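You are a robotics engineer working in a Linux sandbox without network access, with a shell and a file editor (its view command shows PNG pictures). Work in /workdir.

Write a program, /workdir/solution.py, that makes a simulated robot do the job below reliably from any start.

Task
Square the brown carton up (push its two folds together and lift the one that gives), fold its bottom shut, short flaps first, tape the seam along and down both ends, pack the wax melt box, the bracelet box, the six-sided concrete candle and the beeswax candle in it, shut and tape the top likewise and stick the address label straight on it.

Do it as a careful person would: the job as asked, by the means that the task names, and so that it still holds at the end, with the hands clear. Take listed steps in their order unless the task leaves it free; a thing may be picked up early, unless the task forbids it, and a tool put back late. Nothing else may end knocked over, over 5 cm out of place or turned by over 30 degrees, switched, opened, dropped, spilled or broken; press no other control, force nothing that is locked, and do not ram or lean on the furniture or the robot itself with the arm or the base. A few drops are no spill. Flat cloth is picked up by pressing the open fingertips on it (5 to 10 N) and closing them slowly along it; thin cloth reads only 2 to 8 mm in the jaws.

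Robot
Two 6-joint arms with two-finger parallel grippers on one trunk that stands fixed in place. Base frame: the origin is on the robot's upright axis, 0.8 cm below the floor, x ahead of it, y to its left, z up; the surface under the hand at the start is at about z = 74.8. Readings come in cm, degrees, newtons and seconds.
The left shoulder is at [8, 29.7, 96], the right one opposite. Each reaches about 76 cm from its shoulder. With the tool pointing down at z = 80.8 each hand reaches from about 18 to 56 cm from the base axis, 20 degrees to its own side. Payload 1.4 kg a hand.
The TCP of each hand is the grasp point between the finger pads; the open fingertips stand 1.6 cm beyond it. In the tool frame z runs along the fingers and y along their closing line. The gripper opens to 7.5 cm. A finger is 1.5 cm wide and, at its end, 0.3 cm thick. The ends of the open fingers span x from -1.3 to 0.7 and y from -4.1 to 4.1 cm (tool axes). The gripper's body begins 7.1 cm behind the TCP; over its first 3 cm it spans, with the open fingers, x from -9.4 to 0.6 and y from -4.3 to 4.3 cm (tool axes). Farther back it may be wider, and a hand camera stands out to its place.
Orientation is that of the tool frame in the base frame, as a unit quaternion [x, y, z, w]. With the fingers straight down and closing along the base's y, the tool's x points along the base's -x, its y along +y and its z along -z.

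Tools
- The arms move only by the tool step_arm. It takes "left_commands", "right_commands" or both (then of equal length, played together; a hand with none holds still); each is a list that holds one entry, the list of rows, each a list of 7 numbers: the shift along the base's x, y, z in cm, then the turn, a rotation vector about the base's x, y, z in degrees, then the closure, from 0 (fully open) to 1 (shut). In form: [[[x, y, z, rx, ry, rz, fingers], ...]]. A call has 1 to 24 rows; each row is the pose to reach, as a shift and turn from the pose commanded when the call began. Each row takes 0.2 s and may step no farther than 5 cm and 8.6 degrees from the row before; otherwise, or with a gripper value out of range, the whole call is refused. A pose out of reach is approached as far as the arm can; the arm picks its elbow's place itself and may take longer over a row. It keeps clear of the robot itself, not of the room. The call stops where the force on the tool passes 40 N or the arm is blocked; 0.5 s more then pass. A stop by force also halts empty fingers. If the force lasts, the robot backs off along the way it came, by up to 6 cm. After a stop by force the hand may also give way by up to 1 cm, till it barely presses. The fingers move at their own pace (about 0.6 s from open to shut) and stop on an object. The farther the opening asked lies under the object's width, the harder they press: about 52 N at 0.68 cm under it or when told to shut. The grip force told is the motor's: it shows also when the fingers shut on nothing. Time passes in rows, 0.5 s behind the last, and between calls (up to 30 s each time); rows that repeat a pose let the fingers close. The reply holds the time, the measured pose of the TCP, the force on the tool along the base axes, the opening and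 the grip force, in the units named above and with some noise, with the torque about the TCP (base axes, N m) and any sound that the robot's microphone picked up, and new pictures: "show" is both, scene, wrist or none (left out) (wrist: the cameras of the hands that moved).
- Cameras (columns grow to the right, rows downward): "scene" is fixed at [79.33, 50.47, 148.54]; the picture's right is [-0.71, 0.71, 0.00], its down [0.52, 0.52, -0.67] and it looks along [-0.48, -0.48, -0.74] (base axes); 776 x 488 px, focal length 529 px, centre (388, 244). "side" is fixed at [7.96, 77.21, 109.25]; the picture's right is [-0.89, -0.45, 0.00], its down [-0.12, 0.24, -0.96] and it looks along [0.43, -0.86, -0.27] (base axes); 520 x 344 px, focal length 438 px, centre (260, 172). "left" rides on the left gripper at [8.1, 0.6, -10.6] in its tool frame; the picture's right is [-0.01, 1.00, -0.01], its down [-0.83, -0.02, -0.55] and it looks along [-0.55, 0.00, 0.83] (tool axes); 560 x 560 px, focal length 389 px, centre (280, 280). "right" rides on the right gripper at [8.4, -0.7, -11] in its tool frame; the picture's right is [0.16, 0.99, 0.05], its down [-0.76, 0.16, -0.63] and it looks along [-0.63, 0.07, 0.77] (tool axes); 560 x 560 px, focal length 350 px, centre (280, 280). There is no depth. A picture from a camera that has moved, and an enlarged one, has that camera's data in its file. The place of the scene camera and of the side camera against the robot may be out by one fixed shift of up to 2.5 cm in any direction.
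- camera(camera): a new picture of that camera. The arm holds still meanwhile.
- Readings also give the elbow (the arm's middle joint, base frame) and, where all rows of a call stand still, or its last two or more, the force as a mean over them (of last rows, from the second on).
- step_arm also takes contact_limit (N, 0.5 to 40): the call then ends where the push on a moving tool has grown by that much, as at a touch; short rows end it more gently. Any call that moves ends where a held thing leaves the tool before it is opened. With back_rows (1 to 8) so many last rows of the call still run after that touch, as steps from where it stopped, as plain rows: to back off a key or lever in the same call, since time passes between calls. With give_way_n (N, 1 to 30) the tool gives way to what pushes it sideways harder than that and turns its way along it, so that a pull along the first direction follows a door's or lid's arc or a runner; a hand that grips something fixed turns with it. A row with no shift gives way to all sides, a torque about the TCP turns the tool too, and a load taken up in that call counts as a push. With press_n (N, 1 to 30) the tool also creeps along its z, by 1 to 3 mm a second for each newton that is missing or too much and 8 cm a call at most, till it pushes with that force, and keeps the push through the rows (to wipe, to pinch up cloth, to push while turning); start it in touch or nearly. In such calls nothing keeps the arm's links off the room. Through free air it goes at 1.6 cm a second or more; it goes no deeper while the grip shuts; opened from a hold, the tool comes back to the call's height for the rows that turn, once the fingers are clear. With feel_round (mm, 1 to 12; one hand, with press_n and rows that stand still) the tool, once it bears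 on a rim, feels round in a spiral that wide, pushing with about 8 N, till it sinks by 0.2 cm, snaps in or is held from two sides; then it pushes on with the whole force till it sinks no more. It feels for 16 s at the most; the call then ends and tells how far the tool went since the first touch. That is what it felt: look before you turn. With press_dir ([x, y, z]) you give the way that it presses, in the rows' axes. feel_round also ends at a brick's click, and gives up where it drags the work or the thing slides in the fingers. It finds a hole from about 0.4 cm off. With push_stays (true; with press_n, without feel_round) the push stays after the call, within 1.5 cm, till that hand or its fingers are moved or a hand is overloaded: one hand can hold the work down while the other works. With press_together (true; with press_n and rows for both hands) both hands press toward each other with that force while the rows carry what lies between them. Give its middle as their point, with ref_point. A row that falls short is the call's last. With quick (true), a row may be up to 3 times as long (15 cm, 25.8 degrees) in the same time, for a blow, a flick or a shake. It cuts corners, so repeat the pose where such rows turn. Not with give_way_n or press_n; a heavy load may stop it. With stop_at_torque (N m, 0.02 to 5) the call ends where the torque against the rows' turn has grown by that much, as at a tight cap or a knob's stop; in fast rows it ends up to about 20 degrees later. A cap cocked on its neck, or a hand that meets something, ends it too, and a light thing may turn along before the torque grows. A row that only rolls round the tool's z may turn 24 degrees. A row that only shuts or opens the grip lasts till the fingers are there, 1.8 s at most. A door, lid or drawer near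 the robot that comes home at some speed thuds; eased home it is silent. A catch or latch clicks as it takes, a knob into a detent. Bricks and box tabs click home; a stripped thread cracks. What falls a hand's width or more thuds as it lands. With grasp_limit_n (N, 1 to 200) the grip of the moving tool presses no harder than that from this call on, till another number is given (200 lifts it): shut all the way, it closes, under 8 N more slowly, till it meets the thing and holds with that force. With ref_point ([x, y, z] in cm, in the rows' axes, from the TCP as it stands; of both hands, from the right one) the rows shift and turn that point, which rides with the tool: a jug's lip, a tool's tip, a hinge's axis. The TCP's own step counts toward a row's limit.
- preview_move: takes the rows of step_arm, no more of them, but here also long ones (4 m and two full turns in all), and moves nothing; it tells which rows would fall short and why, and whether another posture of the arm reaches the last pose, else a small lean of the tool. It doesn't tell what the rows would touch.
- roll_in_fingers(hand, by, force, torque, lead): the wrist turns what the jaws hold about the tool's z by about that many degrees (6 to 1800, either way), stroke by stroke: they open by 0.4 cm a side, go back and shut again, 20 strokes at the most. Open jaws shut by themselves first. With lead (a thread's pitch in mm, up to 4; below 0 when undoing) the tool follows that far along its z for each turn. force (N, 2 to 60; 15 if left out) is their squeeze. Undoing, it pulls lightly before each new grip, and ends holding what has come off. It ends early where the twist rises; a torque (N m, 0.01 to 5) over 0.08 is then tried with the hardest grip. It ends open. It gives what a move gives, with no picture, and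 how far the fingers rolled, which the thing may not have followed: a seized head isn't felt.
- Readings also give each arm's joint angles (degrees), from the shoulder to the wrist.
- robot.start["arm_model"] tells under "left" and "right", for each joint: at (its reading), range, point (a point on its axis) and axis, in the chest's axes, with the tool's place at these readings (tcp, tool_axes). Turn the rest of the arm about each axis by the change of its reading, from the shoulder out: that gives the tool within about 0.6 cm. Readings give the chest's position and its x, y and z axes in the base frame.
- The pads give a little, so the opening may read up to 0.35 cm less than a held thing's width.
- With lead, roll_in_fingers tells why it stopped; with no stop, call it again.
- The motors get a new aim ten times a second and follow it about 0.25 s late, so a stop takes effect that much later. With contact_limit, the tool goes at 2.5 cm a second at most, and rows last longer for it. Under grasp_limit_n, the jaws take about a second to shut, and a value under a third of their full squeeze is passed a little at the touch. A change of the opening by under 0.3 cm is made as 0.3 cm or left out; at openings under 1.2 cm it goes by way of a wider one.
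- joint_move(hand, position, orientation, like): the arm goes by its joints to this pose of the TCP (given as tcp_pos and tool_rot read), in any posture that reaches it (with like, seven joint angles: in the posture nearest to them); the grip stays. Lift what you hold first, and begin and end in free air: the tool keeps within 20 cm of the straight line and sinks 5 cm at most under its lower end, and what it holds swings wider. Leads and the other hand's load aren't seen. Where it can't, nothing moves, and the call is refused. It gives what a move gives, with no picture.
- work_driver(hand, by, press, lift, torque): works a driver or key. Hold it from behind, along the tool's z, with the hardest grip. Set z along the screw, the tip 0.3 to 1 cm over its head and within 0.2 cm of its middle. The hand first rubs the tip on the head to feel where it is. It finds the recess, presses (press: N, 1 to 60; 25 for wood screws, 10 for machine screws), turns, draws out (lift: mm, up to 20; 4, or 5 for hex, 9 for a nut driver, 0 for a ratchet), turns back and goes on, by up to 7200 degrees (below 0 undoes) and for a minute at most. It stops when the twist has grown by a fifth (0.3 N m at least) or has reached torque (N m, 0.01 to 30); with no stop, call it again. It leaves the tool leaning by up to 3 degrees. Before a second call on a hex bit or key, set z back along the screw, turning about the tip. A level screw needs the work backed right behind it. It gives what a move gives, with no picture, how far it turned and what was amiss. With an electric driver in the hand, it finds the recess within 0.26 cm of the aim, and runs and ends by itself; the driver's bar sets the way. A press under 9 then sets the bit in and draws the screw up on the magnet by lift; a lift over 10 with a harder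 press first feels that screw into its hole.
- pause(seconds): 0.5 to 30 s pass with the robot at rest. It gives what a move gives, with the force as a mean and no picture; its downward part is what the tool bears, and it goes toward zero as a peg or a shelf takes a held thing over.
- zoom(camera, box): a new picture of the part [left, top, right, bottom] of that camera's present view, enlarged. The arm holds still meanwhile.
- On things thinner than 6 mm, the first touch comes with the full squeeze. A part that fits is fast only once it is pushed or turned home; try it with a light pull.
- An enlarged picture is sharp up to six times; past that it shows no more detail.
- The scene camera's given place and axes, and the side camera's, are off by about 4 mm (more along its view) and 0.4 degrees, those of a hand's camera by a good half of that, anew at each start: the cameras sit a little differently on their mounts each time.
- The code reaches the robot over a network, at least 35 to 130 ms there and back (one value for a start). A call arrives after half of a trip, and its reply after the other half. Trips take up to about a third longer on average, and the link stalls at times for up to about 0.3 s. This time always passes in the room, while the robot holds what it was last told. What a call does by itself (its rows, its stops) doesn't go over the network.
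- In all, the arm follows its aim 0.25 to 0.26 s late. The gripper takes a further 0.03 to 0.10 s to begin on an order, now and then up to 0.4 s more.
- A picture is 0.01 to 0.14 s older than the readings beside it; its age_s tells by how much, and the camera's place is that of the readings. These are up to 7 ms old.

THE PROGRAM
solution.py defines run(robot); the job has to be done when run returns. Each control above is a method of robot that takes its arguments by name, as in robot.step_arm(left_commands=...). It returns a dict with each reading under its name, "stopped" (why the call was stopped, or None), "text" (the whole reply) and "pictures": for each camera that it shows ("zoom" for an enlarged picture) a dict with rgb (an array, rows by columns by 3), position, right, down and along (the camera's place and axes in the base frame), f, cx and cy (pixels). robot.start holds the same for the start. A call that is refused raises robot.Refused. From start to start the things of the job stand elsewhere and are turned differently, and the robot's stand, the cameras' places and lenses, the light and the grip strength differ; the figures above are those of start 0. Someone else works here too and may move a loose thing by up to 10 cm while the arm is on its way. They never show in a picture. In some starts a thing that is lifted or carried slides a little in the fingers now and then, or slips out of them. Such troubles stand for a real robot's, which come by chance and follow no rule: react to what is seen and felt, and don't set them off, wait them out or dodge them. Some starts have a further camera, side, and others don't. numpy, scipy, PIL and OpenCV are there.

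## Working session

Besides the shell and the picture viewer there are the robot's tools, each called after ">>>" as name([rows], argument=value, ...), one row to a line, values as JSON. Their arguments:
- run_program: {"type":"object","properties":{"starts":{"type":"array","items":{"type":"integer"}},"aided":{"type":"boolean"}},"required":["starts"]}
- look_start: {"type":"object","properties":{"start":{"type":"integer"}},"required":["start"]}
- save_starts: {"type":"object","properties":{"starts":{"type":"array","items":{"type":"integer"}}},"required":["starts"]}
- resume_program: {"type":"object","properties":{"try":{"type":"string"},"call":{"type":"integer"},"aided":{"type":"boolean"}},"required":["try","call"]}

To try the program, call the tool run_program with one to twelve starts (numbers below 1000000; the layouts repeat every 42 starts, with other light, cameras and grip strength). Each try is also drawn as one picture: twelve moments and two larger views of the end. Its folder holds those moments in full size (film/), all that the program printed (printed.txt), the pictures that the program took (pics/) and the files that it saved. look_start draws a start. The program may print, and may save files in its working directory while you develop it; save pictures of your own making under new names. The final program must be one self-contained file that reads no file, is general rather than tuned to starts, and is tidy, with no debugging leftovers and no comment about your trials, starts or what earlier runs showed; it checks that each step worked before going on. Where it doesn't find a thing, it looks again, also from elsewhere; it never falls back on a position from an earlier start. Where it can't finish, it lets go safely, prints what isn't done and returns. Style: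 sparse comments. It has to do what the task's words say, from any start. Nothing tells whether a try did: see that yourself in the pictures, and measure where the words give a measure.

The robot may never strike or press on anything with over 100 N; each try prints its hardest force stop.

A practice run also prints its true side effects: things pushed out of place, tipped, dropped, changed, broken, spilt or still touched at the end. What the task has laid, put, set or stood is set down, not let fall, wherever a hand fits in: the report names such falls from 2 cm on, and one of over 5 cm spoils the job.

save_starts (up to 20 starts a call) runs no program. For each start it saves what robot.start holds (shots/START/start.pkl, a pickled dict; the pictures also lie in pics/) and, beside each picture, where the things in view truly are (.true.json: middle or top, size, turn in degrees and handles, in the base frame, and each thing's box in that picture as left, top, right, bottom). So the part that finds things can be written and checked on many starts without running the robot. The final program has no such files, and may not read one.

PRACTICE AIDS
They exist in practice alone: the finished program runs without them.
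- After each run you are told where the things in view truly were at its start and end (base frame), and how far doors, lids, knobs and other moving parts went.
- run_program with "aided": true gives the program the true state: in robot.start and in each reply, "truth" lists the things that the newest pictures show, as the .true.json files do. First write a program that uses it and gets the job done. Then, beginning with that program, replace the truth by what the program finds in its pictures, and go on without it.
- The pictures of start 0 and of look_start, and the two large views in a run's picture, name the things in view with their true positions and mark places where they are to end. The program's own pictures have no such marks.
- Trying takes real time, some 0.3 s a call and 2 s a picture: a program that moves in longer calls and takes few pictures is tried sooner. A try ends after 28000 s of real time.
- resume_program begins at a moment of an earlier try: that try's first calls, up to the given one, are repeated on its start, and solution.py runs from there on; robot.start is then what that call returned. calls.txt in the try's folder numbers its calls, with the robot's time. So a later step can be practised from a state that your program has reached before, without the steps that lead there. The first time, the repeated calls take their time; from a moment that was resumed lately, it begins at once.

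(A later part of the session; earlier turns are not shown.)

```bash
cd /workdir && cat src/d_rig.py src/e_survey.py
```

```text
# ---------------------------------------------------------------- the robot

# How far the truth may lie from the readings: joint zeros, base shift, base tilt, camera shift, camera turn.
ARM_ERROR = vec(.6, .6, .8, 2.2, 1.5, 2.5, .7, .7, .7, .4, .4, .4, .25, .25, .4, .25, .25, .25)
SCENE_ERROR = vec(1.4, 1.4, 1.4, .4, .4, .4)
VIEW_SPREAD = vec(.15, .15, .15, .3, .3, .3)
Order = namedtuple('Order', 'p R grip')


def lack(value, wanted):
    """A cost that is 0 where the value is ample and 3 where it is nil."""
    return 3 * np.maximum(0, 1 - value / wanted) ** 2


def told_place(picture):
    return vec(picture['position']), np.column_stack([picture[key] for key in ('right', 'down', 'along')])


class Arm:
    """Translates between true poses on one side and readings and orders on the other."""

    def __init__(self, hand, start):
        self.hand, self.side = hand, 1 if hand == 'left' else -1
        self.error = 0 * ARM_ERROR
        self.read(start)
        p, R = self.told
        self.order, self.adrift = Order(p, R, 0), False
        eye, axes = told_place(start['pictures'][hand])
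        self.mount = (eye - p) @ R, R.T @ axes
        self.let_go()

    def read(self, reply):
        hand = self.hand
        self.told = vec(reply[hand + '_tcp_pos']), Rotation.from_quat(reply[hand + '_tool_rot']).as_matrix()
        self.q = inverse(self.side, *self.told)
        self.width, self.force = reply[hand + '_grip_width'], vec(reply[hand + '_contact_force'])

    def carry(self, shape, weight=0.):
        p, R = self.pose()
        self.load, self.weight = (corners(shape) - p) @ R, weight

    def let_go(self):
        self.load, self.weight = np.zeros((0, 3)), 0.

    def true(self, points):
        return (points - shoulder(self.side)) @ turn(-self.error[9:12]) + shoulder(self.side) + self.error[6:9]

    def pose(self, q=None):
        p, R, _ = skeleton(self.side, (self.q if q is None else q) + self.error[:6])
        return self.true(p), turn(self.error[9:12]) @ R

    def point(self, by=TIP, q=None):
        p, R = self.pose(q)
        return p + R @ by

    def camera(self, q=None):
        p, R = self.pose(q)
        offset, axes = twisted(self.mount, self.error[12:])
        return p + R @ offset, R @ axes

    def joints(self, point, R, by=TIP):
        """The joint readings at which the tool's point `by` truly is at the given point."""
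        tilt, base = turn(self.error[9:12]), shoulder(self.side)
        return inverse(self.side, (point - R @ by - base - self.error[6:9]) @ tilt + base, tilt.T @ R) - self.error[:6]

    def at(self, q, grip=None):
        return Order(*skeleton(self.side, np.clip(q, JOINT_LOW - 3.5, JOINT_HIGH + 3.5))[:2], grip)

    def to(self, point, R, grip=None, force=ZERO, by=TIP):
        """The order under which the soft joints bear the load and push with the force at that pose."""
        q = self.joints(point, R, by)
        nudged = q + np.degrees(1e-4) * np.eye(6)
        torque = (self.point(by, nudged) - self.point(by, q)) @ force
        if self.weight:
            middle = self.load.mean(0)
            torque += (self.point(middle, nudged) - self.point(middle, q))[:, 2] * self.weight
        return self.at(q + 1e4 * torque / JOINT_STIFFNESS, grip)

    def shifted(self, shift, grip=None):
        return Order(self.order.p + shift, self.order.R, grip)

    def balls(self, q=None, opening=None):
        """Spheres that cover the load, hand and arm; the last six are the upper arm."""
        p, R, (motor, knuckle, elbow, root) = skeleton(self.side, (self.q if q is None else q) + self.error[:6])
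        local = np.vstack([np.pad(self.load, ((0, 0), (0, 1))), hand_balls(self.width if opening is None else opening)])
        links = [motor, *np.linspace(knuckle, elbow, 7), *np.linspace(elbow, root, 7)[1:]]
        centres = np.concatenate([p[..., None, :] + local[:, :3] @ np.swapaxes(R, -1, -2), np.stack(links, -2)], -2)
        return self.true(centres), np.r_[local[:, 3], [4.4] * len(links)]


class Rig:
    """Moves both arms clear of the obstacles and takes pictures."""

    BODY = [cuboid(-20, 14, -42, 42, 60, 91), column(-3, 0, 6, 91, 170, 6)]

    def __init__(self, robot, obstacles):
        self.robot, self.obstacles = robot, obstacles
        self.left, self.right = self.arms = [Arm(hand, robot.start) for hand in ('left', 'right')]
        self.scene_picture, self.scene_error = robot.start['pictures']['scene'], 0 * SCENE_ERROR
        self.random, self.heard = np.random.default_rng(0), ''

    def other(self, arm):
        return self.right if arm is self.left else self.left

    def call(self, tool, **arguments):
        reply = getattr(self.robot, tool)(**arguments)
        for arm in self.arms:
            if arm.hand + '_tcp_pos' in reply:
                arm.read(reply)
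        self.heard += str(reply.get('heard', ''))
        return reply

    def wait(self, seconds):
        self.call('pause', seconds=seconds)

    def move(self, paths, speed=3., swing=7., rest=1, **options):
        """Plays the arms' lists of orders together, at so many cm and degrees a row."""
        rows = {arm: [arm.order] for arm in paths}
        for goals in zip(*paths.values()):
            legs = [(own, own[-1], goal, turn_of(goal.R @ own[-1].R.T)) for own, goal in zip(rows.values(), goals)]
            count = 1 + int(max(max(norm(b.p - a.p) / speed, norm(w) / swing) for _, a, b, w in legs))
            for own, a, b, w in legs:
                own += [Order(a.p + f * (b.p - a.p), turn(f * w) @ a.R, a.grip if b.grip is None else b.grip)
                        for f in np.arange(1, count + 1) / count]
        rows = {arm: own[1:] + own[-1:] * rest for arm, own in rows.items()}
        while any(rows.values()):
            reply = self.call('step_arm', **options, **{
                arm.hand + '_commands': [[np.r_[p - arm.order.p, turn_of(R @ arm.order.R.T), grip].tolist()
                                          for p, R, grip in own[:24]]] for arm, own in rows.items()})
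            stop = reply['stopped'] or next((f'{key}: {reply[key]}' for key in reply if 'out of reach' in key), None)
            for arm, own in rows.items():
                arm.order = Order(*arm.told, own[:24][-1].grip) if stop else own[:24][-1]
                arm.adrift |= bool(stop) or 'press_n' in options
            if stop and 'left the tool' in stop and not any(len(arm.load) for arm in rows):
                done = int(re.search(r'row (\d+)', stop)[1]) - 1
                return self.move({arm: own[done:] for arm, own in rows.items()}, speed, swing, 0, **options)
            if stop:
                raise Failed(stop)
            rows = {arm: own[24:] for arm, own in rows.items()}

    def grip(self, arm, closure, force=200):
        self.move({arm: [arm.shifted(ZERO, closure)]}, rest=0, grasp_limit_n=force)

    def gap(self, arm, q, opening=None, shape=None, alone=False):
        """Clearance of one or many postures from the obstacles and the other arm."""
        centres, radii = arm.balls(q, opening)
        gap = clearance(centres[..., :-6, :], radii[:-6], self.BODY + (self.obstacles() if shape is None else shape))
        if alone:
            return gap
        others, sizes = self.other(arm).balls()
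        gaps = np.full(centres.shape[:-1], 99.)
        near = ((centres > others.min(0) - 13) & (centres < others.max(0) + 13)).all(-1)
        gaps[near] = (cdist(centres[near], others) - sizes).min(1)
        return np.minimum(gap, (gaps - radii).min(-1) - 2)

    def choose(self, series, cost, room=2.5, **options):
        """Index and flaw of the best of many series of postures: cheap, clear of things, off the joints' ends."""
        series = {arm: q.reshape(len(cost), -1, 6) for arm, q in series.items()}
        flaw = sum(lack(margin(q).min(1), 10) for q in series.values())
        best, total = None, np.inf
        for batch in np.array_split(np.argsort(cost + flaw), 1 + len(cost) // 60):
            if (cost + flaw)[batch[0]] >= total:
                break
            for arm, q in series.items():
                flaw[batch] += lack(self.gap(arm, q[batch], **options).min(1), room)
            k = batch[np.argmin((cost + flaw)[batch])]
            if (cost + flaw)[k] < total:
                best, total = k, (cost + flaw)[k]
        return best, flaw[best]

    def route(self, arm, start, goal, opening):
        """Postures from start to goal, by a roadmap whose links are checked as they are needed."""
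        ends, weights = vec(start, goal), vec(1, 1, 1, .6, .6, .4)
        tight = self.gap(arm, ends, opening)

        def shortfall(q):
            need = np.minimum((tight + .1 * cdist(q * weights, ends * weights)).min(1), 3) - .5
            return np.maximum(0, need - self.gap(arm, q, opening))

        p, R = arm.pose(ends)
        nodes = [arm.joints(p + up * Z - back * R[..., 2], R, ZERO) for up in (0, 5, 12) for back in (0, 5, 12)][1:]
        nodes += [middle + self.random.normal(0, size, (8, 6)) / weights
                  for middle in (start, goal, ends.mean(0)) for size in (8, 18, 35)]
        nodes = np.vstack(nodes)
        nodes = np.vstack([ends, nodes[(margin(nodes) > 3) & (shortfall(nodes) == 0)]])
        lengths = cdist(nodes * weights, nodes * weights)
        costs, lacks = lengths + 10, {}
        while True:
            before = shortest_path(costs, indices=1, return_predecessors=True)[1]
            way = [0]
            while way[-1] != 1:
                way.append(before[way[-1]])
            links = [tuple(sorted(link)) for link in zip(way, way[1:])]
            if all(link in lacks for link in links):
                if max(lacks[link] for link in links) > 2.2:
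                    raise Failed(f'no free way for the {arm.hand} arm')
                return nodes[way]
            for i, j in set(links) - set(lacks):
                lacks[i, j] = shortfall(np.linspace(nodes[i], nodes[j], 3 + int(lengths[i, j] / 3))).max()
                costs[i, j] = costs[j, i] = costs[i, j] + 200 * lacks[i, j]

    def travel(self, arm, order, pace=1.):
        """Takes the arm through free air to the order."""
        if arm.adrift:
            self.call('joint_move', hand=arm.hand, position=arm.order.p.tolist(),
                      orientation=Rotation.from_matrix(arm.order.R).as_quat().tolist())
            arm.adrift = False
        opening = arm.width if order.grip is None else max(arm.width, 7.5 * (1 - order.grip))
        way = self.route(arm, inverse(arm.side, *arm.order[:2]), inverse(arm.side, *order[:2]), opening)
        orders = []
        for a, b in zip(way, way[1:]):
            p, R, _ = skeleton(arm.side, np.linspace(a, b, 11))
            rate = max(norm(np.diff(p, axis=0), axis=1).max() / 4.4, norm(turn_of(R[1:] @ R[:-1].mT), axis=1).max() / 8)
            orders += [arm.at(q, order.grip) for q in np.linspace(a, b, 2 + int(10 * rate / pace))]
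        self.move({arm: orders[1:]}, 4.8, 8.4)

    def stand_by(self, arm):
        """Puts the hand up at its own side, out of the other one's way."""
        order = arm.to(vec(28, 42 * arm.side, 101), leaning(25, 30 * arm.side, 30 * arm.side))
        if norm(order.p - arm.order.p) > 2:
            self.travel(arm, order)

    def masks(self, riding=None):
        result = []
        for arm in self.arms:
            centres, radii = (values[len(arm.load):] for values in arm.balls())
            result.append((centres, radii * 1.3 + .1 if arm is riding else radii + .6))
        return result

    def view(self, arm):
        picture = self.call('camera', camera=arm.hand)['pictures'][arm.hand]
        view, q = View(picture, arm.camera(), VIEW_SPREAD, self.masks(arm)), arm.q
        view.locate = lambda: arm.camera(q)
        return view

    def scene(self, target, radius):
        """The scene camera's view of a ball round the target."""
        whole = self.scene_picture

        def locate():
            return twisted(told_place(whole), self.scene_error)

        d = (target - locate()[0]) @ locate()[1]
        size = vec(whole['rgb'].shape[1::-1])
        half = size / 2 * np.clip(2 * radius * whole['f'] / d[2] / size[1], .2, 1)
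        middle = np.clip(size / 2 + whole['f'] * d[:2] / d[2], half, size - half)
        box = np.r_[middle - half, middle + half].round().astype(int).tolist()
        view = View(self.call('zoom', camera='scene', box=box)['pictures']['zoom'], locate(),
                    vec(.3, .3, .3, .05, .05, .05), self.masks())
        view.locate = locate
        return view

    def look(self, arm, target, distance=32., slope=55., bearing=None, unlike=()):
        """A hand camera's view of the target, from about that far, that steeply and along that bearing."""
        count = 4000
        far, steep = distance * self.random.uniform(.75, 1.5, count), slope + self.random.uniform(-25, 25, count)
        ahead = heading(target - shoulder(arm.side)) + self.random.normal(0, 70, count)
        sight = toward(ahead) * cos(steep)[:, None] - np.outer(sin(steep), Z)
        eyes = target - far[:, None] * sight
        R = frame(sight, self.random.normal(size=(count, 3))) @ turn(-13 * X) @ arm.mount[1].T
        q = arm.joints(eyes, R, arm.mount[0])
        cost = norm(q - arm.q, axis=1) / 70 + (4 * np.log(far / distance)) ** 2 + ((steep - slope) / 20) ** 2
        if bearing is not None:
            cost += (wrap(ahead - bearing) / 35) ** 2
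        for earlier in unlike:
            cost += 6 * np.exp(-norm(q - earlier, axis=1) / 70)
        centres, radii = self.other(arm).balls()
        along = np.clip(sight @ (target - centres).T, 8, far[:, None])
        beside = norm(target - centres - along[..., None] * sight[:, None], axis=2) - radii
        cost += np.maximum(0, 7 - beside.min(1)) / 2
        best, flaw = self.choose({arm: q}, cost, room=4)
        if flaw > 2:
            raise Failed(f'the {arm.hand} camera finds no viewpoint')
        self.travel(arm, arm.at(q[best]))
        return self.view(arm)


# ---------------------------------------------------------------- finding things

TABLE_LEVEL = 74.5
SURE = .5
GOODS = (('wax melt box', box_parts, (8.62, 5.27, 2.64), 180),
         ('bracelet box', box_parts, (7.61, 5.58, 3.04), 180),
         ('concrete candle', hex_parts, (5.77, 5., 4.31), 60),
         ('beeswax candle', pillar_parts, (4.21, 4.21, 7.6), 15))


class Thing:
    """A model, its parameters as last seen, how far they may be off, and the turns to try in a search."""

    def __init__(self, name, model, x, spread, yaws):
        self.name, self.model, self.x, self.spread, self.yaws = name, model, vec(x), vec(spread), yaws
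        self.held = None

    @property
    def shape(self):
        return self.model(self.x)

    @property
    def middle(self):
        points = corners(self.shape)
        return (points.min(0) + points.max(0)) / 2


class Good(Thing):
    """One of the things to pack. Like the gun, it is gripped across its y axis; discs cover it from above."""

    side, squeeze, weight, tilt, foot = 1, 14, 0., -5, 0.

    def __init__(self, name, parts, size, period, place):
        super().__init__(name, partial(rigid, parts(*size)), (*place, 0, 0, 0, 1),
                         (1, 1, 0, 8 * (period > 15), 0, 0, .04), range(0, period, 15))
        self.nominal, self.period, self.packed, self.restaged = vec(size), period, None, False

    length = property(lambda self: self.nominal[0] * self.x[6])
    width = property(lambda self: self.nominal[1] * self.x[6])
    height = property(lambda self: self.nominal[2] * self.x[6])
    hold = property(lambda self: (.75 * self.height - .3) * Z)

    @property
    def discs(self):
        if self.period < 180:
            return vec([(0, 0, self.length / 2)])
        return vec([(end * self.length / 4, 0, .62 * self.width) for end in (-1, 1)])


class Gun(Thing):
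    side, squeeze, weight, tilt, foot = -1, 200, 4., 43, 2.9
    period, width, height, hold = 360, 2., 5.7, vec(-5.1, -1.9, -1.2)
    discs = vec((-14, -1.9, 2), (-10, -1.9, 2.5), (-5, -1.9, 2.5), (3.7, .9, 5.4), (9, -3, 3), (13.5, -4, 2.5))

    def __init__(self, place):
        super().__init__('tape gun', partial(rigid, GUN_PARTS), (*place + self.foot * Z, 0, 0, 0, 1),
                         (1.5, 1.5, 0, 6, 0, 0, 0), range(-108, 109, 12))


class Bench:
    """What stands where, as the cameras tell it."""

    def __init__(self, robot):
        self.rig = Rig(robot, self.obstacles)
        self.left, self.right = self.rig.arms
        self.level, self.things = TABLE_LEVEL, []
        self.fixed = [cuboid(14, 120, -90, 90, 60, TABLE_LEVEL + 11), cuboid(62, 120, -50, 50, 60, TABLE_LEVEL + 30)]

    def obstacles(self, *but):
        return self.fixed + self.screens(*but)

    def screens(self, *but):
        return [solid for thing in self.things if not thing.held and thing not in but for solid in thing.shape]

    def on_table(self, x, y):
        return vec(x, y, self.level)

    def survey(self):
        rig, views, overviews = self.rig, [], []
        for arm in rig.arms:
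            rig.stand_by(rig.other(arm))
            postures = []
            for distance in (44, 38, 34, 32, 32, 32):
                views.append(rig.look(arm, self.on_table(45, 0), distance, 55, None, postures))
                postures.append(arm.q)
            for x, y in ((52, 24), (42, 48)):
                overviews.append(rig.look(arm, self.on_table(x, y * arm.side), 42, 65))
        rig.stand_by(self.right)
        views.append(rig.scene(self.on_table(47, 0), 26))
        overviews += [rig.scene(self.on_table(47, y), radius) for y, radius in ((34, 28), (-36, 28), (0, 70))]
        self.find_carton(views)
        for view in overviews:
            view.put(view.locate())
        self.find_table([views[0], views[6], *overviews[1::2], overviews[-1]])
        self.gun = Gun(self.on_table(50, -35))
        self.feeder = Thing('label', feeder_shape, (50, -42, self.level + 7.5, 0), (1.5, 1.5, .2, 6), range(-96, 97, 12))
        self.goods = [Good(*good, self.on_table(48, 27)) for good in GOODS]
        self.find_all(self.right, [self.gun, self.feeder], (28, 28), [*overviews[2:4], overviews[5]], views)
        self.find_all(self.left, self.goods, (28, 35), [views[0], *overviews[:2], overviews[4]], views[1:])
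        self.fixed, self.gun_home = furniture_shape(self.table), self.gun.x[:4].copy()

    def find_table(self, views):
        guesses = search(table_shape, (*self.on_table(26, 0), 0), vec(14, 28), range(-12, 13, 2), views, 2, 8)
        found = best_fit(table_shape, guesses, (3, 3, 0, 3), views, window=2)
        log('table', found.evidence, found.x)
        if found.evidence < .4:
            raise Failed('the table was not found')
        self.table = found.x

    def inset(self, points):
        """How far the points lie inside the free part of the table."""
        local = (points - self.table[:3]) @ spin(self.table[3])
        return np.minimum(22.5 - abs(local[..., 0] - 22.5), TABLE_WIDTH / 2 - abs(local[..., 1]))

    def find_all(self, arm, things, reach, views, further=()):
        """Searches round the things' places, takes the surest first, and looks from elsewhere for the rest."""
        missing = list(things)
        for _ in range(4):
            found, screens = [], self.screens(*missing)
            for thing in missing:
                for x in search(thing.model, thing.x, vec(reach), thing.yaws, views, thing.spread[0], 7):
                    best = sorted([*views, *further], key=lambda view: -len(view.support(thing.model(x))))[:5]
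                    found.append((fit(thing.model, x, thing.spread, best, thing.spread[0], screens), thing))
            for result, thing in sorted(found, key=lambda item: -item[0].evidence):
                if thing in missing and result.evidence > SURE and self.vacant(thing, result.x):
                    log(thing.name, round(result.evidence, 2), result.x, miss(thing, result.x))
                    thing.x = result.x
                    missing.remove(thing)
                    self.things += [thing] * (thing not in self.things)
            if not missing:
                return
            spots = missing[0].x[:2] + vec(reach) * self.rig.random.uniform(-.6, .6, (4, 2))
            views, further = [self.rig.look(arm, self.on_table(*spot), 36) for spot in spots], views
        raise Failed(f'the {missing[0].name} was not found')

    def vacant(self, thing, x):
        return clearance(corners(thing.model(x)[:1]).mean(0)[None], 0, self.screens(thing, self.carton)) > .5

    def recognise(self, thing, views, reach=0):
        """Updates the thing's place if the views show it there or within reach."""
        guesses = [thing.x]
        if reach:
            guesses += search(thing.model, thing.x, reach, thing.yaws, views, thing.spread[0], 3)
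        spread = thing.spread * (np.arange(len(thing.x)) < 5)
        found = best_fit(thing.model, guesses, spread, views, screens=self.screens(thing))
        log('see', thing.name, round(found.evidence, 2), found.x, miss(thing, found.x))
        if found.evidence < SURE - .05 or not self.vacant(thing, found.x):
            return False
        thing.x = found.x
        return True

    def find(self, arm, thing, distance=28.):
        """Looks at the thing anew, since it may have been moved."""
        views = [self.rig.look(arm, thing.middle, distance)]
        if not self.recognise(thing, views, 13):
            self.find_all(arm, [thing], (21, 21), views + [self.rig.scene(thing.middle, 22)])
        return views

    def find_carton(self, views):
        """Finds the flat carton, which also serves as the pattern for calibrating arms and cameras."""
        def sight(view, guesses, window):
            return best_fit(lying_carton, guesses, (3, 3, 1, 5, 0), [view], window=window, slack=12)

        guess, best = vec(*self.on_table(45, 5), -90, FLAT), Fit(0, None, None)
        for view in views[::6] + views[1::3]:
            found = sight(view, search(lying_carton, guess, (21, 28), range(-88, 90, 8), [view], 2, 3), 2)
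            best = max(best, found, key=lambda found: found.evidence)
            if best.evidence > .55:
                break
        x = best.x
        sightings = [sight(view, search(lying_carton, x, 7, (-6, 0, 6), [view], 1.5, 2), 1.5) for view in views]
        x = self.calibrate(x, views, sightings)
        reverse = x + vec(*SHORT * toward(x[3]), 180, 0)
        if evidence(lying_carton(reverse), views) > evidence(lying_carton(x), views) + .02:
            x = reverse
        log('rev', evidence(lying_carton(reverse), views), evidence(lying_carton(x), views), vec([s.evidence for s in sightings]))
        x = self.calibrate(x, views, [sight(view, [x], .7) for view in views])
        self.level = x[2]
        self.carton = Thing('carton', lying_carton, x, (1.5, 1.5, 0, 5, 0), range(-30, 31, 6))
        self.things = [self.carton]

    def calibrate(self, guess, views, sightings):
        """Sets the errors of arms and cameras under which the sightings agree, and returns what they show."""
        rig = self.rig

        def marks(x, place):
            points = upright([vec([-10, -12, 0], [-10, 12, 0], [25, 12, 0], [25, -12, 0], [7, 0, 15])], x)[0]
            return (points - place[0]) @ place[1]

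        def residuals(state):
            rig.left.error, rig.right.error = state[:36].reshape(2, -1) * ARM_ERROR
            rig.scene_error = state[36:42] * SCENE_ERROR
            x[:4] = guess[:4] + 10 * state[42:]
            misses = vec([(marks(x, view.locate()) - points).ravel() for view, points in seen]) / .35
            size = dot(misses, misses)[:, None] / 40 + 1e-9
            return np.r_[state, (misses * np.sqrt(np.log1p(size) / size)).ravel()]

        seen = [(view, marks(found.x, found.places[0])) for view, found in zip(views, sightings) if found.evidence > .3]
        if len(seen) < 9:
            raise Failed('the carton was not found')
        x = guess.copy()
        r = residuals(least_squares(residuals, np.zeros(46), ftol=1e-3).x)
        log('calibrated', x, len(seen), norm(r[:42]), norm(r[46:].reshape(-1, 15), axis=1).round(1))
        for view in views:
            view.put(view.locate())
        return x
```

```bash
cd /workdir && cat src/f_goods.py src/h_tape.py src/y_run.py
```

```text
# ---------------------------------------------------------------- handling

PAD = vec(-.3, 0, 1)
Aim = namedtuple('Aim', 'point R grip force by', defaults=(None, ZERO, TIP))


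def closure(opening):
    return float(np.clip(1 - opening / 7.5, 0, 1))


def seen_from_base(site, aim):
    """An aim that is given at a site (x, y, z and yaw), or at many sites."""
    S = spin(site[..., 3])
    return aim._replace(point=site[..., :3] + dot(S, aim.point[..., None, :]), R=S @ aim.R, force=S @ aim.force)


def postures(arm, sites, aims):
    aims = [seen_from_base(sites, aim) for aim in aims]
    return np.stack([arm.joints(aim.point, aim.R, aim.by) for aim in aims], -2)


def above(aim, height, back=0.):
    return aim._replace(point=aim.point + height * Z - back * aim.R[..., 2], force=ZERO)


def grasp_on(item, tilt, roll, cant=0., along=0.):
    cant, along = (vec(value)[..., None] * toward(roll) for value in (cant, along))
    return Aim(item.hold + along, turn(cant) @ leaning(tilt, roll, roll), by=PAD)


def dots(shape):
    """Points round the solids' ends."""
    return np.vstack([np.linspace(solid, np.roll(solid, 1, 1), 5).reshape(-1, 3) for solid in shape])


class Handler(Bench):
    """Picks things up and sets them down."""

    def go(self, arm, site, aim, pace=1.):
        self.rig.travel(arm, arm.to(*seen_from_base(site, aim)), pace)

    def play(self, site, paths, speed=1., **options):
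        self.rig.move({arm: [arm.to(*seen_from_base(site, aim)) for aim in aims] for arm, aims in paths.items()},
                      speed, **options)

    def settle(self, arm, site, aim, tolerance=.2):
        """Makes up for the arm's lag, and returns the site as it then has to be ordered."""
        wanted, site = seen_from_base(site, aim).point, site[:4].copy()
        for _ in range(3):
            lag = wanted - arm.point(aim.by)
            if norm(lag) < tolerance:
                break
            site[:3] += .8 * np.clip(lag, -1, 1)
            self.play(site, {arm: [aim]})
        return site

    def take(self, arm, thing, widths, force, weight=0.):
        opened = arm.order.grip
        self.rig.grip(arm, 1, force)
        if not widths[0] < arm.width < widths[1]:
            self.rig.grip(arm, opened)
            raise Failed(f'the {thing.name} is not in the fingers')
        arm.carry(thing.shape, weight)
        thing.held = arm

    def release(self, thing, site, opening):
        arm, thing.held = thing.held, None
        thing.x[:4] = site[:4]
        arm.let_go()
        self.rig.grip(arm, closure(opening))

    def arm_for(self, item):
        return self.left if item.side > 0 else self.right

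    def pick(self, item, plan):
        """Lifts the item by the grasp that the plan returns first."""
        arm = self.arm_for(item)
        for _ in range(8):
            views = self.find(arm, item)
            chosen, planned = plan(), item.x
            if chosen is None:
                continue
            grasp = chosen[0]
            self.go(arm, item.x, above(grasp, 5.5)._replace(grip=closure(max(item.width + 2, 5))))
            views.append(self.rig.view(arm))
            if self.recognise(item, views[-1:]) and norm(item.x[:2] - planned[:2]) < 1:
                self.recognise(item, views)
                self.play(item.x, {arm: [above(grasp, 3.5), grasp]}, contact_limit=22)
                self.take(arm, item, item.width + vec(-.7, .6), item.squeeze, item.weight)
                self.play(item.x, {arm: [above(grasp, 6)]}, 1.5)
                return chosen
        raise Failed(f'the {item.name} could not be picked up')

    def in_hand(self, item, grasp):
        """The grasp as the hand's camera shows it, since things slide in the fingers."""
        arm = item.held
        view = self.rig.view(arm)
        R = arm.pose()[1] @ grasp.R.T
        origin = arm.point(PAD) - R @ grasp.point
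        sliding = frame(Z, grasp.R[:, 1])

        def model(x):
            return placed(item.model(np.r_[np.zeros(6), item.x[6]]), *(R @ part for part in slid(x)))

        def slid(x):
            S = turn(sliding @ x[3:])
            return origin @ R + sliding @ x[:3] + grasp.point - S @ grasp.point, S

        guesses = [vec(0, 0, 0, 0, pitch, 0) for pitch in (0, -12, 12)]
        found = best_fit(model, guesses, (.6, .15, .6, 1, 5, 1), [view], window=.7, slack=.3)
        log('inhand', item.name, round(found.evidence, 2), found.x.round(1), miss(item, np.r_[R @ slid(found.x)[0], 0, 0, 0, item.x[6]]))
        if found.evidence < .4:
            return grasp
        shift, S = slid(found.x)
        return grasp._replace(point=(grasp.point + origin @ R - shift) @ S, R=S.T @ grasp.R)

    def put(self, item, site, grasp):
        arm = item.held
        self.go(arm, site, above(grasp, 5), .7)
        grasp = self.in_hand(item, grasp)
        self.play(site, {arm: [above(grasp, .1)]})
        self.release(item, site, max(item.width + 2, 5))
        self.play(site, {arm: [above(grasp, 5.5)]}, 2)

    def room_for(self, item, sites, zone):
        """The gap between the item, at each of the sites, and those points of the zone that are low enough."""
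        low = zone[zone[:, 2] < self.level + item.height + 1, :2]
        centres = seen_from_base(sites[..., None, :], Aim(item.discs, np.eye(3))).point[..., :2]
        return (KDTree(low).query(centres)[0] - item.discs[:, 2]).min(-1)

    def awkward(self, item, sites):
        """How hard it is to take the item from the sites in the grasp that the work with it needs."""
        roll = np.arange(0, 360, max(item.period, 60))
        flaws = lack(margin(postures(self.arm_for(item), sites, [grasp_on(item, item.tilt, r) for r in roll])), 15)
        return np.minimum(flaws.min(-1), 3 + 9 * (item is self.gun)) + np.minimum(flaws, 3).mean(-1) / 5

    def plan_shift(self, item, zone):
        """A grasp, the grasp as it sets the item down, and a handy site outside the zone."""
        arm, others = self.arm_for(item), self.screens(item, self.carton)
        sites = np.stack(grid(range(22, 68, 2), item.side * np.arange(10, 70, 2), [self.level + item.foot], range(0, 360, 15)), -1)
        centres = seen_from_base(sites[:, None], Aim(item.discs, np.eye(3))).point
        price = (2 * lack(self.room_for(item, sites, zone), 3)
                 + 2 * lack(self.room_for(item, sites, dots(others) * (X + Y)), 5)
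                 + 4 * lack((self.inset(centres) - item.discs[:, 2]).min(1), 2) + self.awkward(item, sites) / 2)
        handy = np.argsort(price + self.rig.random.uniform(0, .8, len(price)))[:400]
        roll, tilt, cant = grid(range(0, 360, item.period), range(-15, 56, 5), (-10, 0, 10) if item.period == 180 else [0])
        up = grasp_on(item, tilt, roll, cant)
        q = postures(arm, item.x, [up, above(up, 6)])
        cost = ((tilt - item.tilt) / 50) ** 2 + abs(cant) / 10
        easy = np.argsort(cost + lack(margin(q).min(1), 10) + lack(self.rig.gap(arm, q, 7, others).min(1), 1))[:12]
        k, g = (values.astype(int) for values in grid(handy, easy))
        down = grasp_on(item, tilt[g], roll[g])
        q = np.concatenate([q[g], postures(arm, sites[k], [down, above(down, 5.5)])], 1)
        cost = cost[g] + price[k] + norm(q[:, 0] - q[:, 2], axis=1) / 300
        best, flaw = self.rig.choose({arm: q}, cost, 1, opening=7, shape=others + self.fixed[1:])
        k, g = k[best], g[best]
        log('shift', item.name, sites[k], 'flaw %.1f price %.1f' % (flaw, price[k]), margin(q[best]).round(), tilt[g], cant[g])
        if flaw > 2.5 and item is not self.gun:
            return self.coax(item)
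        return grasp_on(item, tilt[g], roll[g], cant[g]), grasp_on(item, tilt[g], roll[g]), sites[k]

    def shift(self, item, zone):
        _, down, site = self.pick(item, lambda: self.plan_shift(item, zone))
        self.put(item, site, down)

    def coax(self, good):
        """Draws a good that can't be gripped where it lies nearer with a fingertip."""
        arm, length, width = self.left, good.length, good.width
        way, offset, tilt, direction, roll = grid(range(0, 360, min(good.period, 90)), (-.25, 0, .25), range(0, 61, 10),
                                                  range(-60, 61, 20), range(-90, 91, 30))
        outward = heading(good.x[:3] - shoulder(1)) - good.x[3]
        ends = (way % 180 == 0) & (good.period > 60)
        if good.period <= 60:
            way = way + 90
        side = toward(way + 90) * (offset * np.where(ends, width, length))[:, None]
        touch = toward(way) * np.where(ends, length, width)[:, None] / 2 + side + 1.3 * Z
        R = leaning(tilt, outward + direction, outward + direction + roll)
        aims = [Aim(touch + toward(way) * out + up * Z, R, 1) for out, up in ((3.2, 4), (3.2, 0), (-2.5, 0), (-1.5, 5))]
        turning = (good.period > 60) * ~ends * offset * np.sign(sin(2 * outward))
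        cost = 4 * (1 - cos(way - outward)) + (tilt / 60) ** 2 + (roll / 90) ** 2 + abs(offset) - 4 * turning
        best, flaw = self.rig.choose({arm: postures(arm, good.x, aims)}, cost, 1, opening=0,
                                     shape=self.obstacles(good, self.carton))
        log('coax', flaw, way[best], offset[best], tilt[best], direction[best], roll[best], outward)
        if flaw > 3:
            raise Failed(f'the {good.name} is out of reach')
        aims = [Aim(aim.point[best], R[best], 1) for aim in aims]
        self.go(arm, good.x, aims[0])
        self.play(good.x, {arm: aims[1:]}, .7)


# ---------------------------------------------------------------- taping and turning over

END = LONG / 2 + BOARD + ROLLER_RADIUS
# Roller along the seam and above the top, the gun's pitch, push outward and downward, the gun's yaw.
TAPE_START = ((END + 2.5, 3, 37), (END + 2.5, -1.2, 45, 0, 0, -8), (END + 1.5, -3.1, 53, 0, 0, -9))
TAPE_FAR_END = ((END + .3, -3.3, 56, -7, 0, -9), (END + .3, -1.5, 56, -7, 0, -9))
TAPE_FAR_EDGE = ((END, .1, 52, -7, -1, -6), (END - .4, .9, 49, -6, 0, -3), (END - 2, 1.2, 46, -5.5, 3))
TAPE_TOP = tuple((x, ROLLER_RADIUS - .3, pitch, -4.5, 6)
                 for x, pitch in ((8, 45), (6, 45), (2, 43), (-2, 40), (-5.5, 33), (-9, 27)))
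TAPE_NEAR_EDGE = ((-10.3, .9, 25, -3, 4), (-END, .6, 25, -2, 1), (-END - .1, -.4, 25))
TAPE_NEAR_END = ((-END + .3, -.8, 25, 6, 1), (-END + .3, -2.6, 25, 7.5, 2), (-END + .3, -5.1, 25, 7.5, 3))
TAPE_CUT = ((-END + .6, -5.1, 40, 7.5, 2), (-END + .8, -5, 50, 7, 2), (-END + .4, -5, 58, 6, 3))
TAPE_OFF = ((-15.5, -5, 52),)


def roll_tape(grasp, top, stages):
    """Aims for the gun's roller on the lengthwise carton."""
    def aim(x, z, pitch, outward=0, down=0, yaw=0):
        G = spin(yaw) @ turn(pitch * Y) @ turn(90 * X)
        return Aim(vec(x, 0, top + z), G @ grasp.R, None, vec(outward, 0, -down), PAD + (ROLLER - grasp.point) @ grasp.R)

    return [aim(*stage) for stage in stages]


class Taper(Folder):
    def taping_site(self, rim):
        sites = self.sites(np.arange(42, 54), np.arange(-7, 4), range(18, 40, 3))
        aims = {self.left: [push_left_flap(rim, -2, .5), back_wall(1, rim, 2.5),
                            push_left_flap(rim, 5.6, 0, 0, 25)],
                self.right: [pinch_right_flap(rim), push_right_flap(rim, .4, 4.8), back_wall(-1, rim, 3),
                             *roll_tape(grasp_on(self.gun, self.gun.tilt, 0), rim, TAPE_START + TAPE_NEAR_EDGE + TAPE_OFF)]}
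        cost = norm((sites - vec(47, -2, self.level, 28)) / vec(10, 10, 1, 20), axis=1)
        return self.choose_site(sites, cost, .85 * FOOTPRINT, aims, [self.gun])

    def tape(self):
        """Up the far end, along the seam and down the near end, while the left hand holds the carton."""
        rig, gun, left, right = self.rig, self.gun, self.left, self.right
        grasp, = self.pick(gun, lambda: [grasp_on(gun, gun.tilt, 0)])
        site, rim = self.carton.x, rim_height(self.carton.x)
        hold, track = partial(push_left_flap, rim + .1), site[:4].copy()

        def roll(stages, face=ZERO, speed=.6):
            """Keeps to the seam, and takes the face that the roller presses on to be where it is felt."""
            for aim in roll_tape(grasp, rim + BOARD, stages):
                self.play(track, {right: [aim]}, speed, swing=3)
                S = spin(site[3])
                off = (right.point(aim.by) - site[:3]) @ S - aim.point
                shift = (track - site[:4])[:3] @ S * (1 - face) + .8 * off * face - .6 * off * Y
                track[:3] = site[:3] + S @ np.clip(shift, -1.2, 1.2)
                log('roller', *roller_state(self, grasp), shift.round(1))

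        self.go(right, site, roll_tape(grasp, rim + BOARD, TAPE_START)[0], .7)
        grasp = self.in_hand(gun, grasp)
        rig.heard = ''
        roll(TAPE_START, speed=1)
        self.play(site, {left: [hold(-2.4, -.5, 18, ahead=2)]})
        roll(TAPE_FAR_END, X)
        roll(TAPE_FAR_EDGE)
        roll(TAPE_TOP[:2], Z)
        self.play(site, {left: [hold(-2.4, .6, 2), hold(-2, 1.5), hold(5.6, 1.5, 0, 60, -1), hold(5.6, 0, 12, 60, -1)]}, 1.5)
        roll(TAPE_TOP[2:], Z)
        self.play(site, {left: [hold(5.6, 1.5, 0, 60, -1), hold(5.6, 1.5, 0, 25, 0), hold(5.6, -.3, 15, 25, 0)]})
        roll(TAPE_NEAR_EDGE)
        roll(TAPE_NEAR_END, X)
        roll(TAPE_CUT)
        roll(TAPE_OFF, speed=1.5)
        self.play(site, {left: [hold(5.6, 2, 0, 25, 0), hold(13, 6, 0, 25, 0)]}, 2)
        self.put(gun, gun.x[:4], grasp)

    def side_grip(self, arm, stages):
        """Closed fingertips against a long wall, turned so that the arm gets through all the stages."""
        azimuth, dip, roll = grid(range(-32, 33, 8), (8, 14, 20), range(0, 360, 12))
        z = toward(azimuth - 90 * arm.side) * cos(dip)[:, None] - np.outer(sin(dip), Z)
        R = frame(z, Z) @ spin(roll)

        def aims(R):
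            return [seen_from_base(site, Aim(vec(x, arm.side * (SHORT / 2 + .4 + out), height), R, 1, -arm.side * push * Y))
                    for site, x, height, out, push in stages]

        best, flaw = self.rig.choose({arm: postures(arm, np.zeros(4), aims(R))}, (azimuth ** 2 + dip ** 2) / 500, 2,
                                     opening=0, shape=self.obstacles(self.carton), alone=True)
        log('side', flaw, azimuth[best], dip[best], roll[best], margin(postures(arm, np.zeros(4), aims(R[best]))).round())
        return aims(R[best])

    def turn_over(self):
        """Lifts the carton between two fingertips near its open end, so that it swings over."""
        carton, arms = self.carton, self.rig.arms
        self.watch(*arms)
        now = carton.x[:4]
        goal = vec(43, 0, self.level, 10)
        goal[0] += max(0, 1.5 - self.inset(upright([FOOTPRINT], goal)[0]).min())
        stages = [(now, -2.5, 9.5, 3.5, 0), (now, -2.5, 8.4, 1.5, 0), (now, -2.5, 8.4, 0, 0), (now, -2.5, 8.4, 0, 7)]
        stages += [(goal, x, height, 0, 7) for x, height in
                   ((-2.5, 8.6), (-2.5, 19), (-7, 18.5), (-3, 16.5), (1, 14.5), (2, 12), (2.5, 9.3))]
        stages += [(goal, 2.5, 9.3, 0, 0), (goal, 2.5, 10, 3.5, 0)]
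        paths = {arm: self.side_grip(arm, stages) for arm in arms}
        for arm in arms:
            self.go(arm, np.zeros(4), paths[arm][0])
        for first, last, speed in ((1, 4, .5), (4, 5, .8), (5, 6, .8), (6, 9, .8), (9, 11, .8), (11, 13, .8)):
            self.play(np.zeros(4), {arm: path[first:last] for arm, path in paths.items()}, speed, rest=3)
        carton.x = np.r_[goal, 90, 0, 0, 0, 0, 90]
        self.watch(*arms)


class Job(Packer):
    STEPS = ('survey', 'make_room', 'square', 'stand', 'fold_short_flaps', 'fold_long_flaps', 'tape', 'turn_over',
             'open_top', 'pack', 'fold_top_short_flaps', 'fold_top_long_flaps', 'tape', 'label')
```

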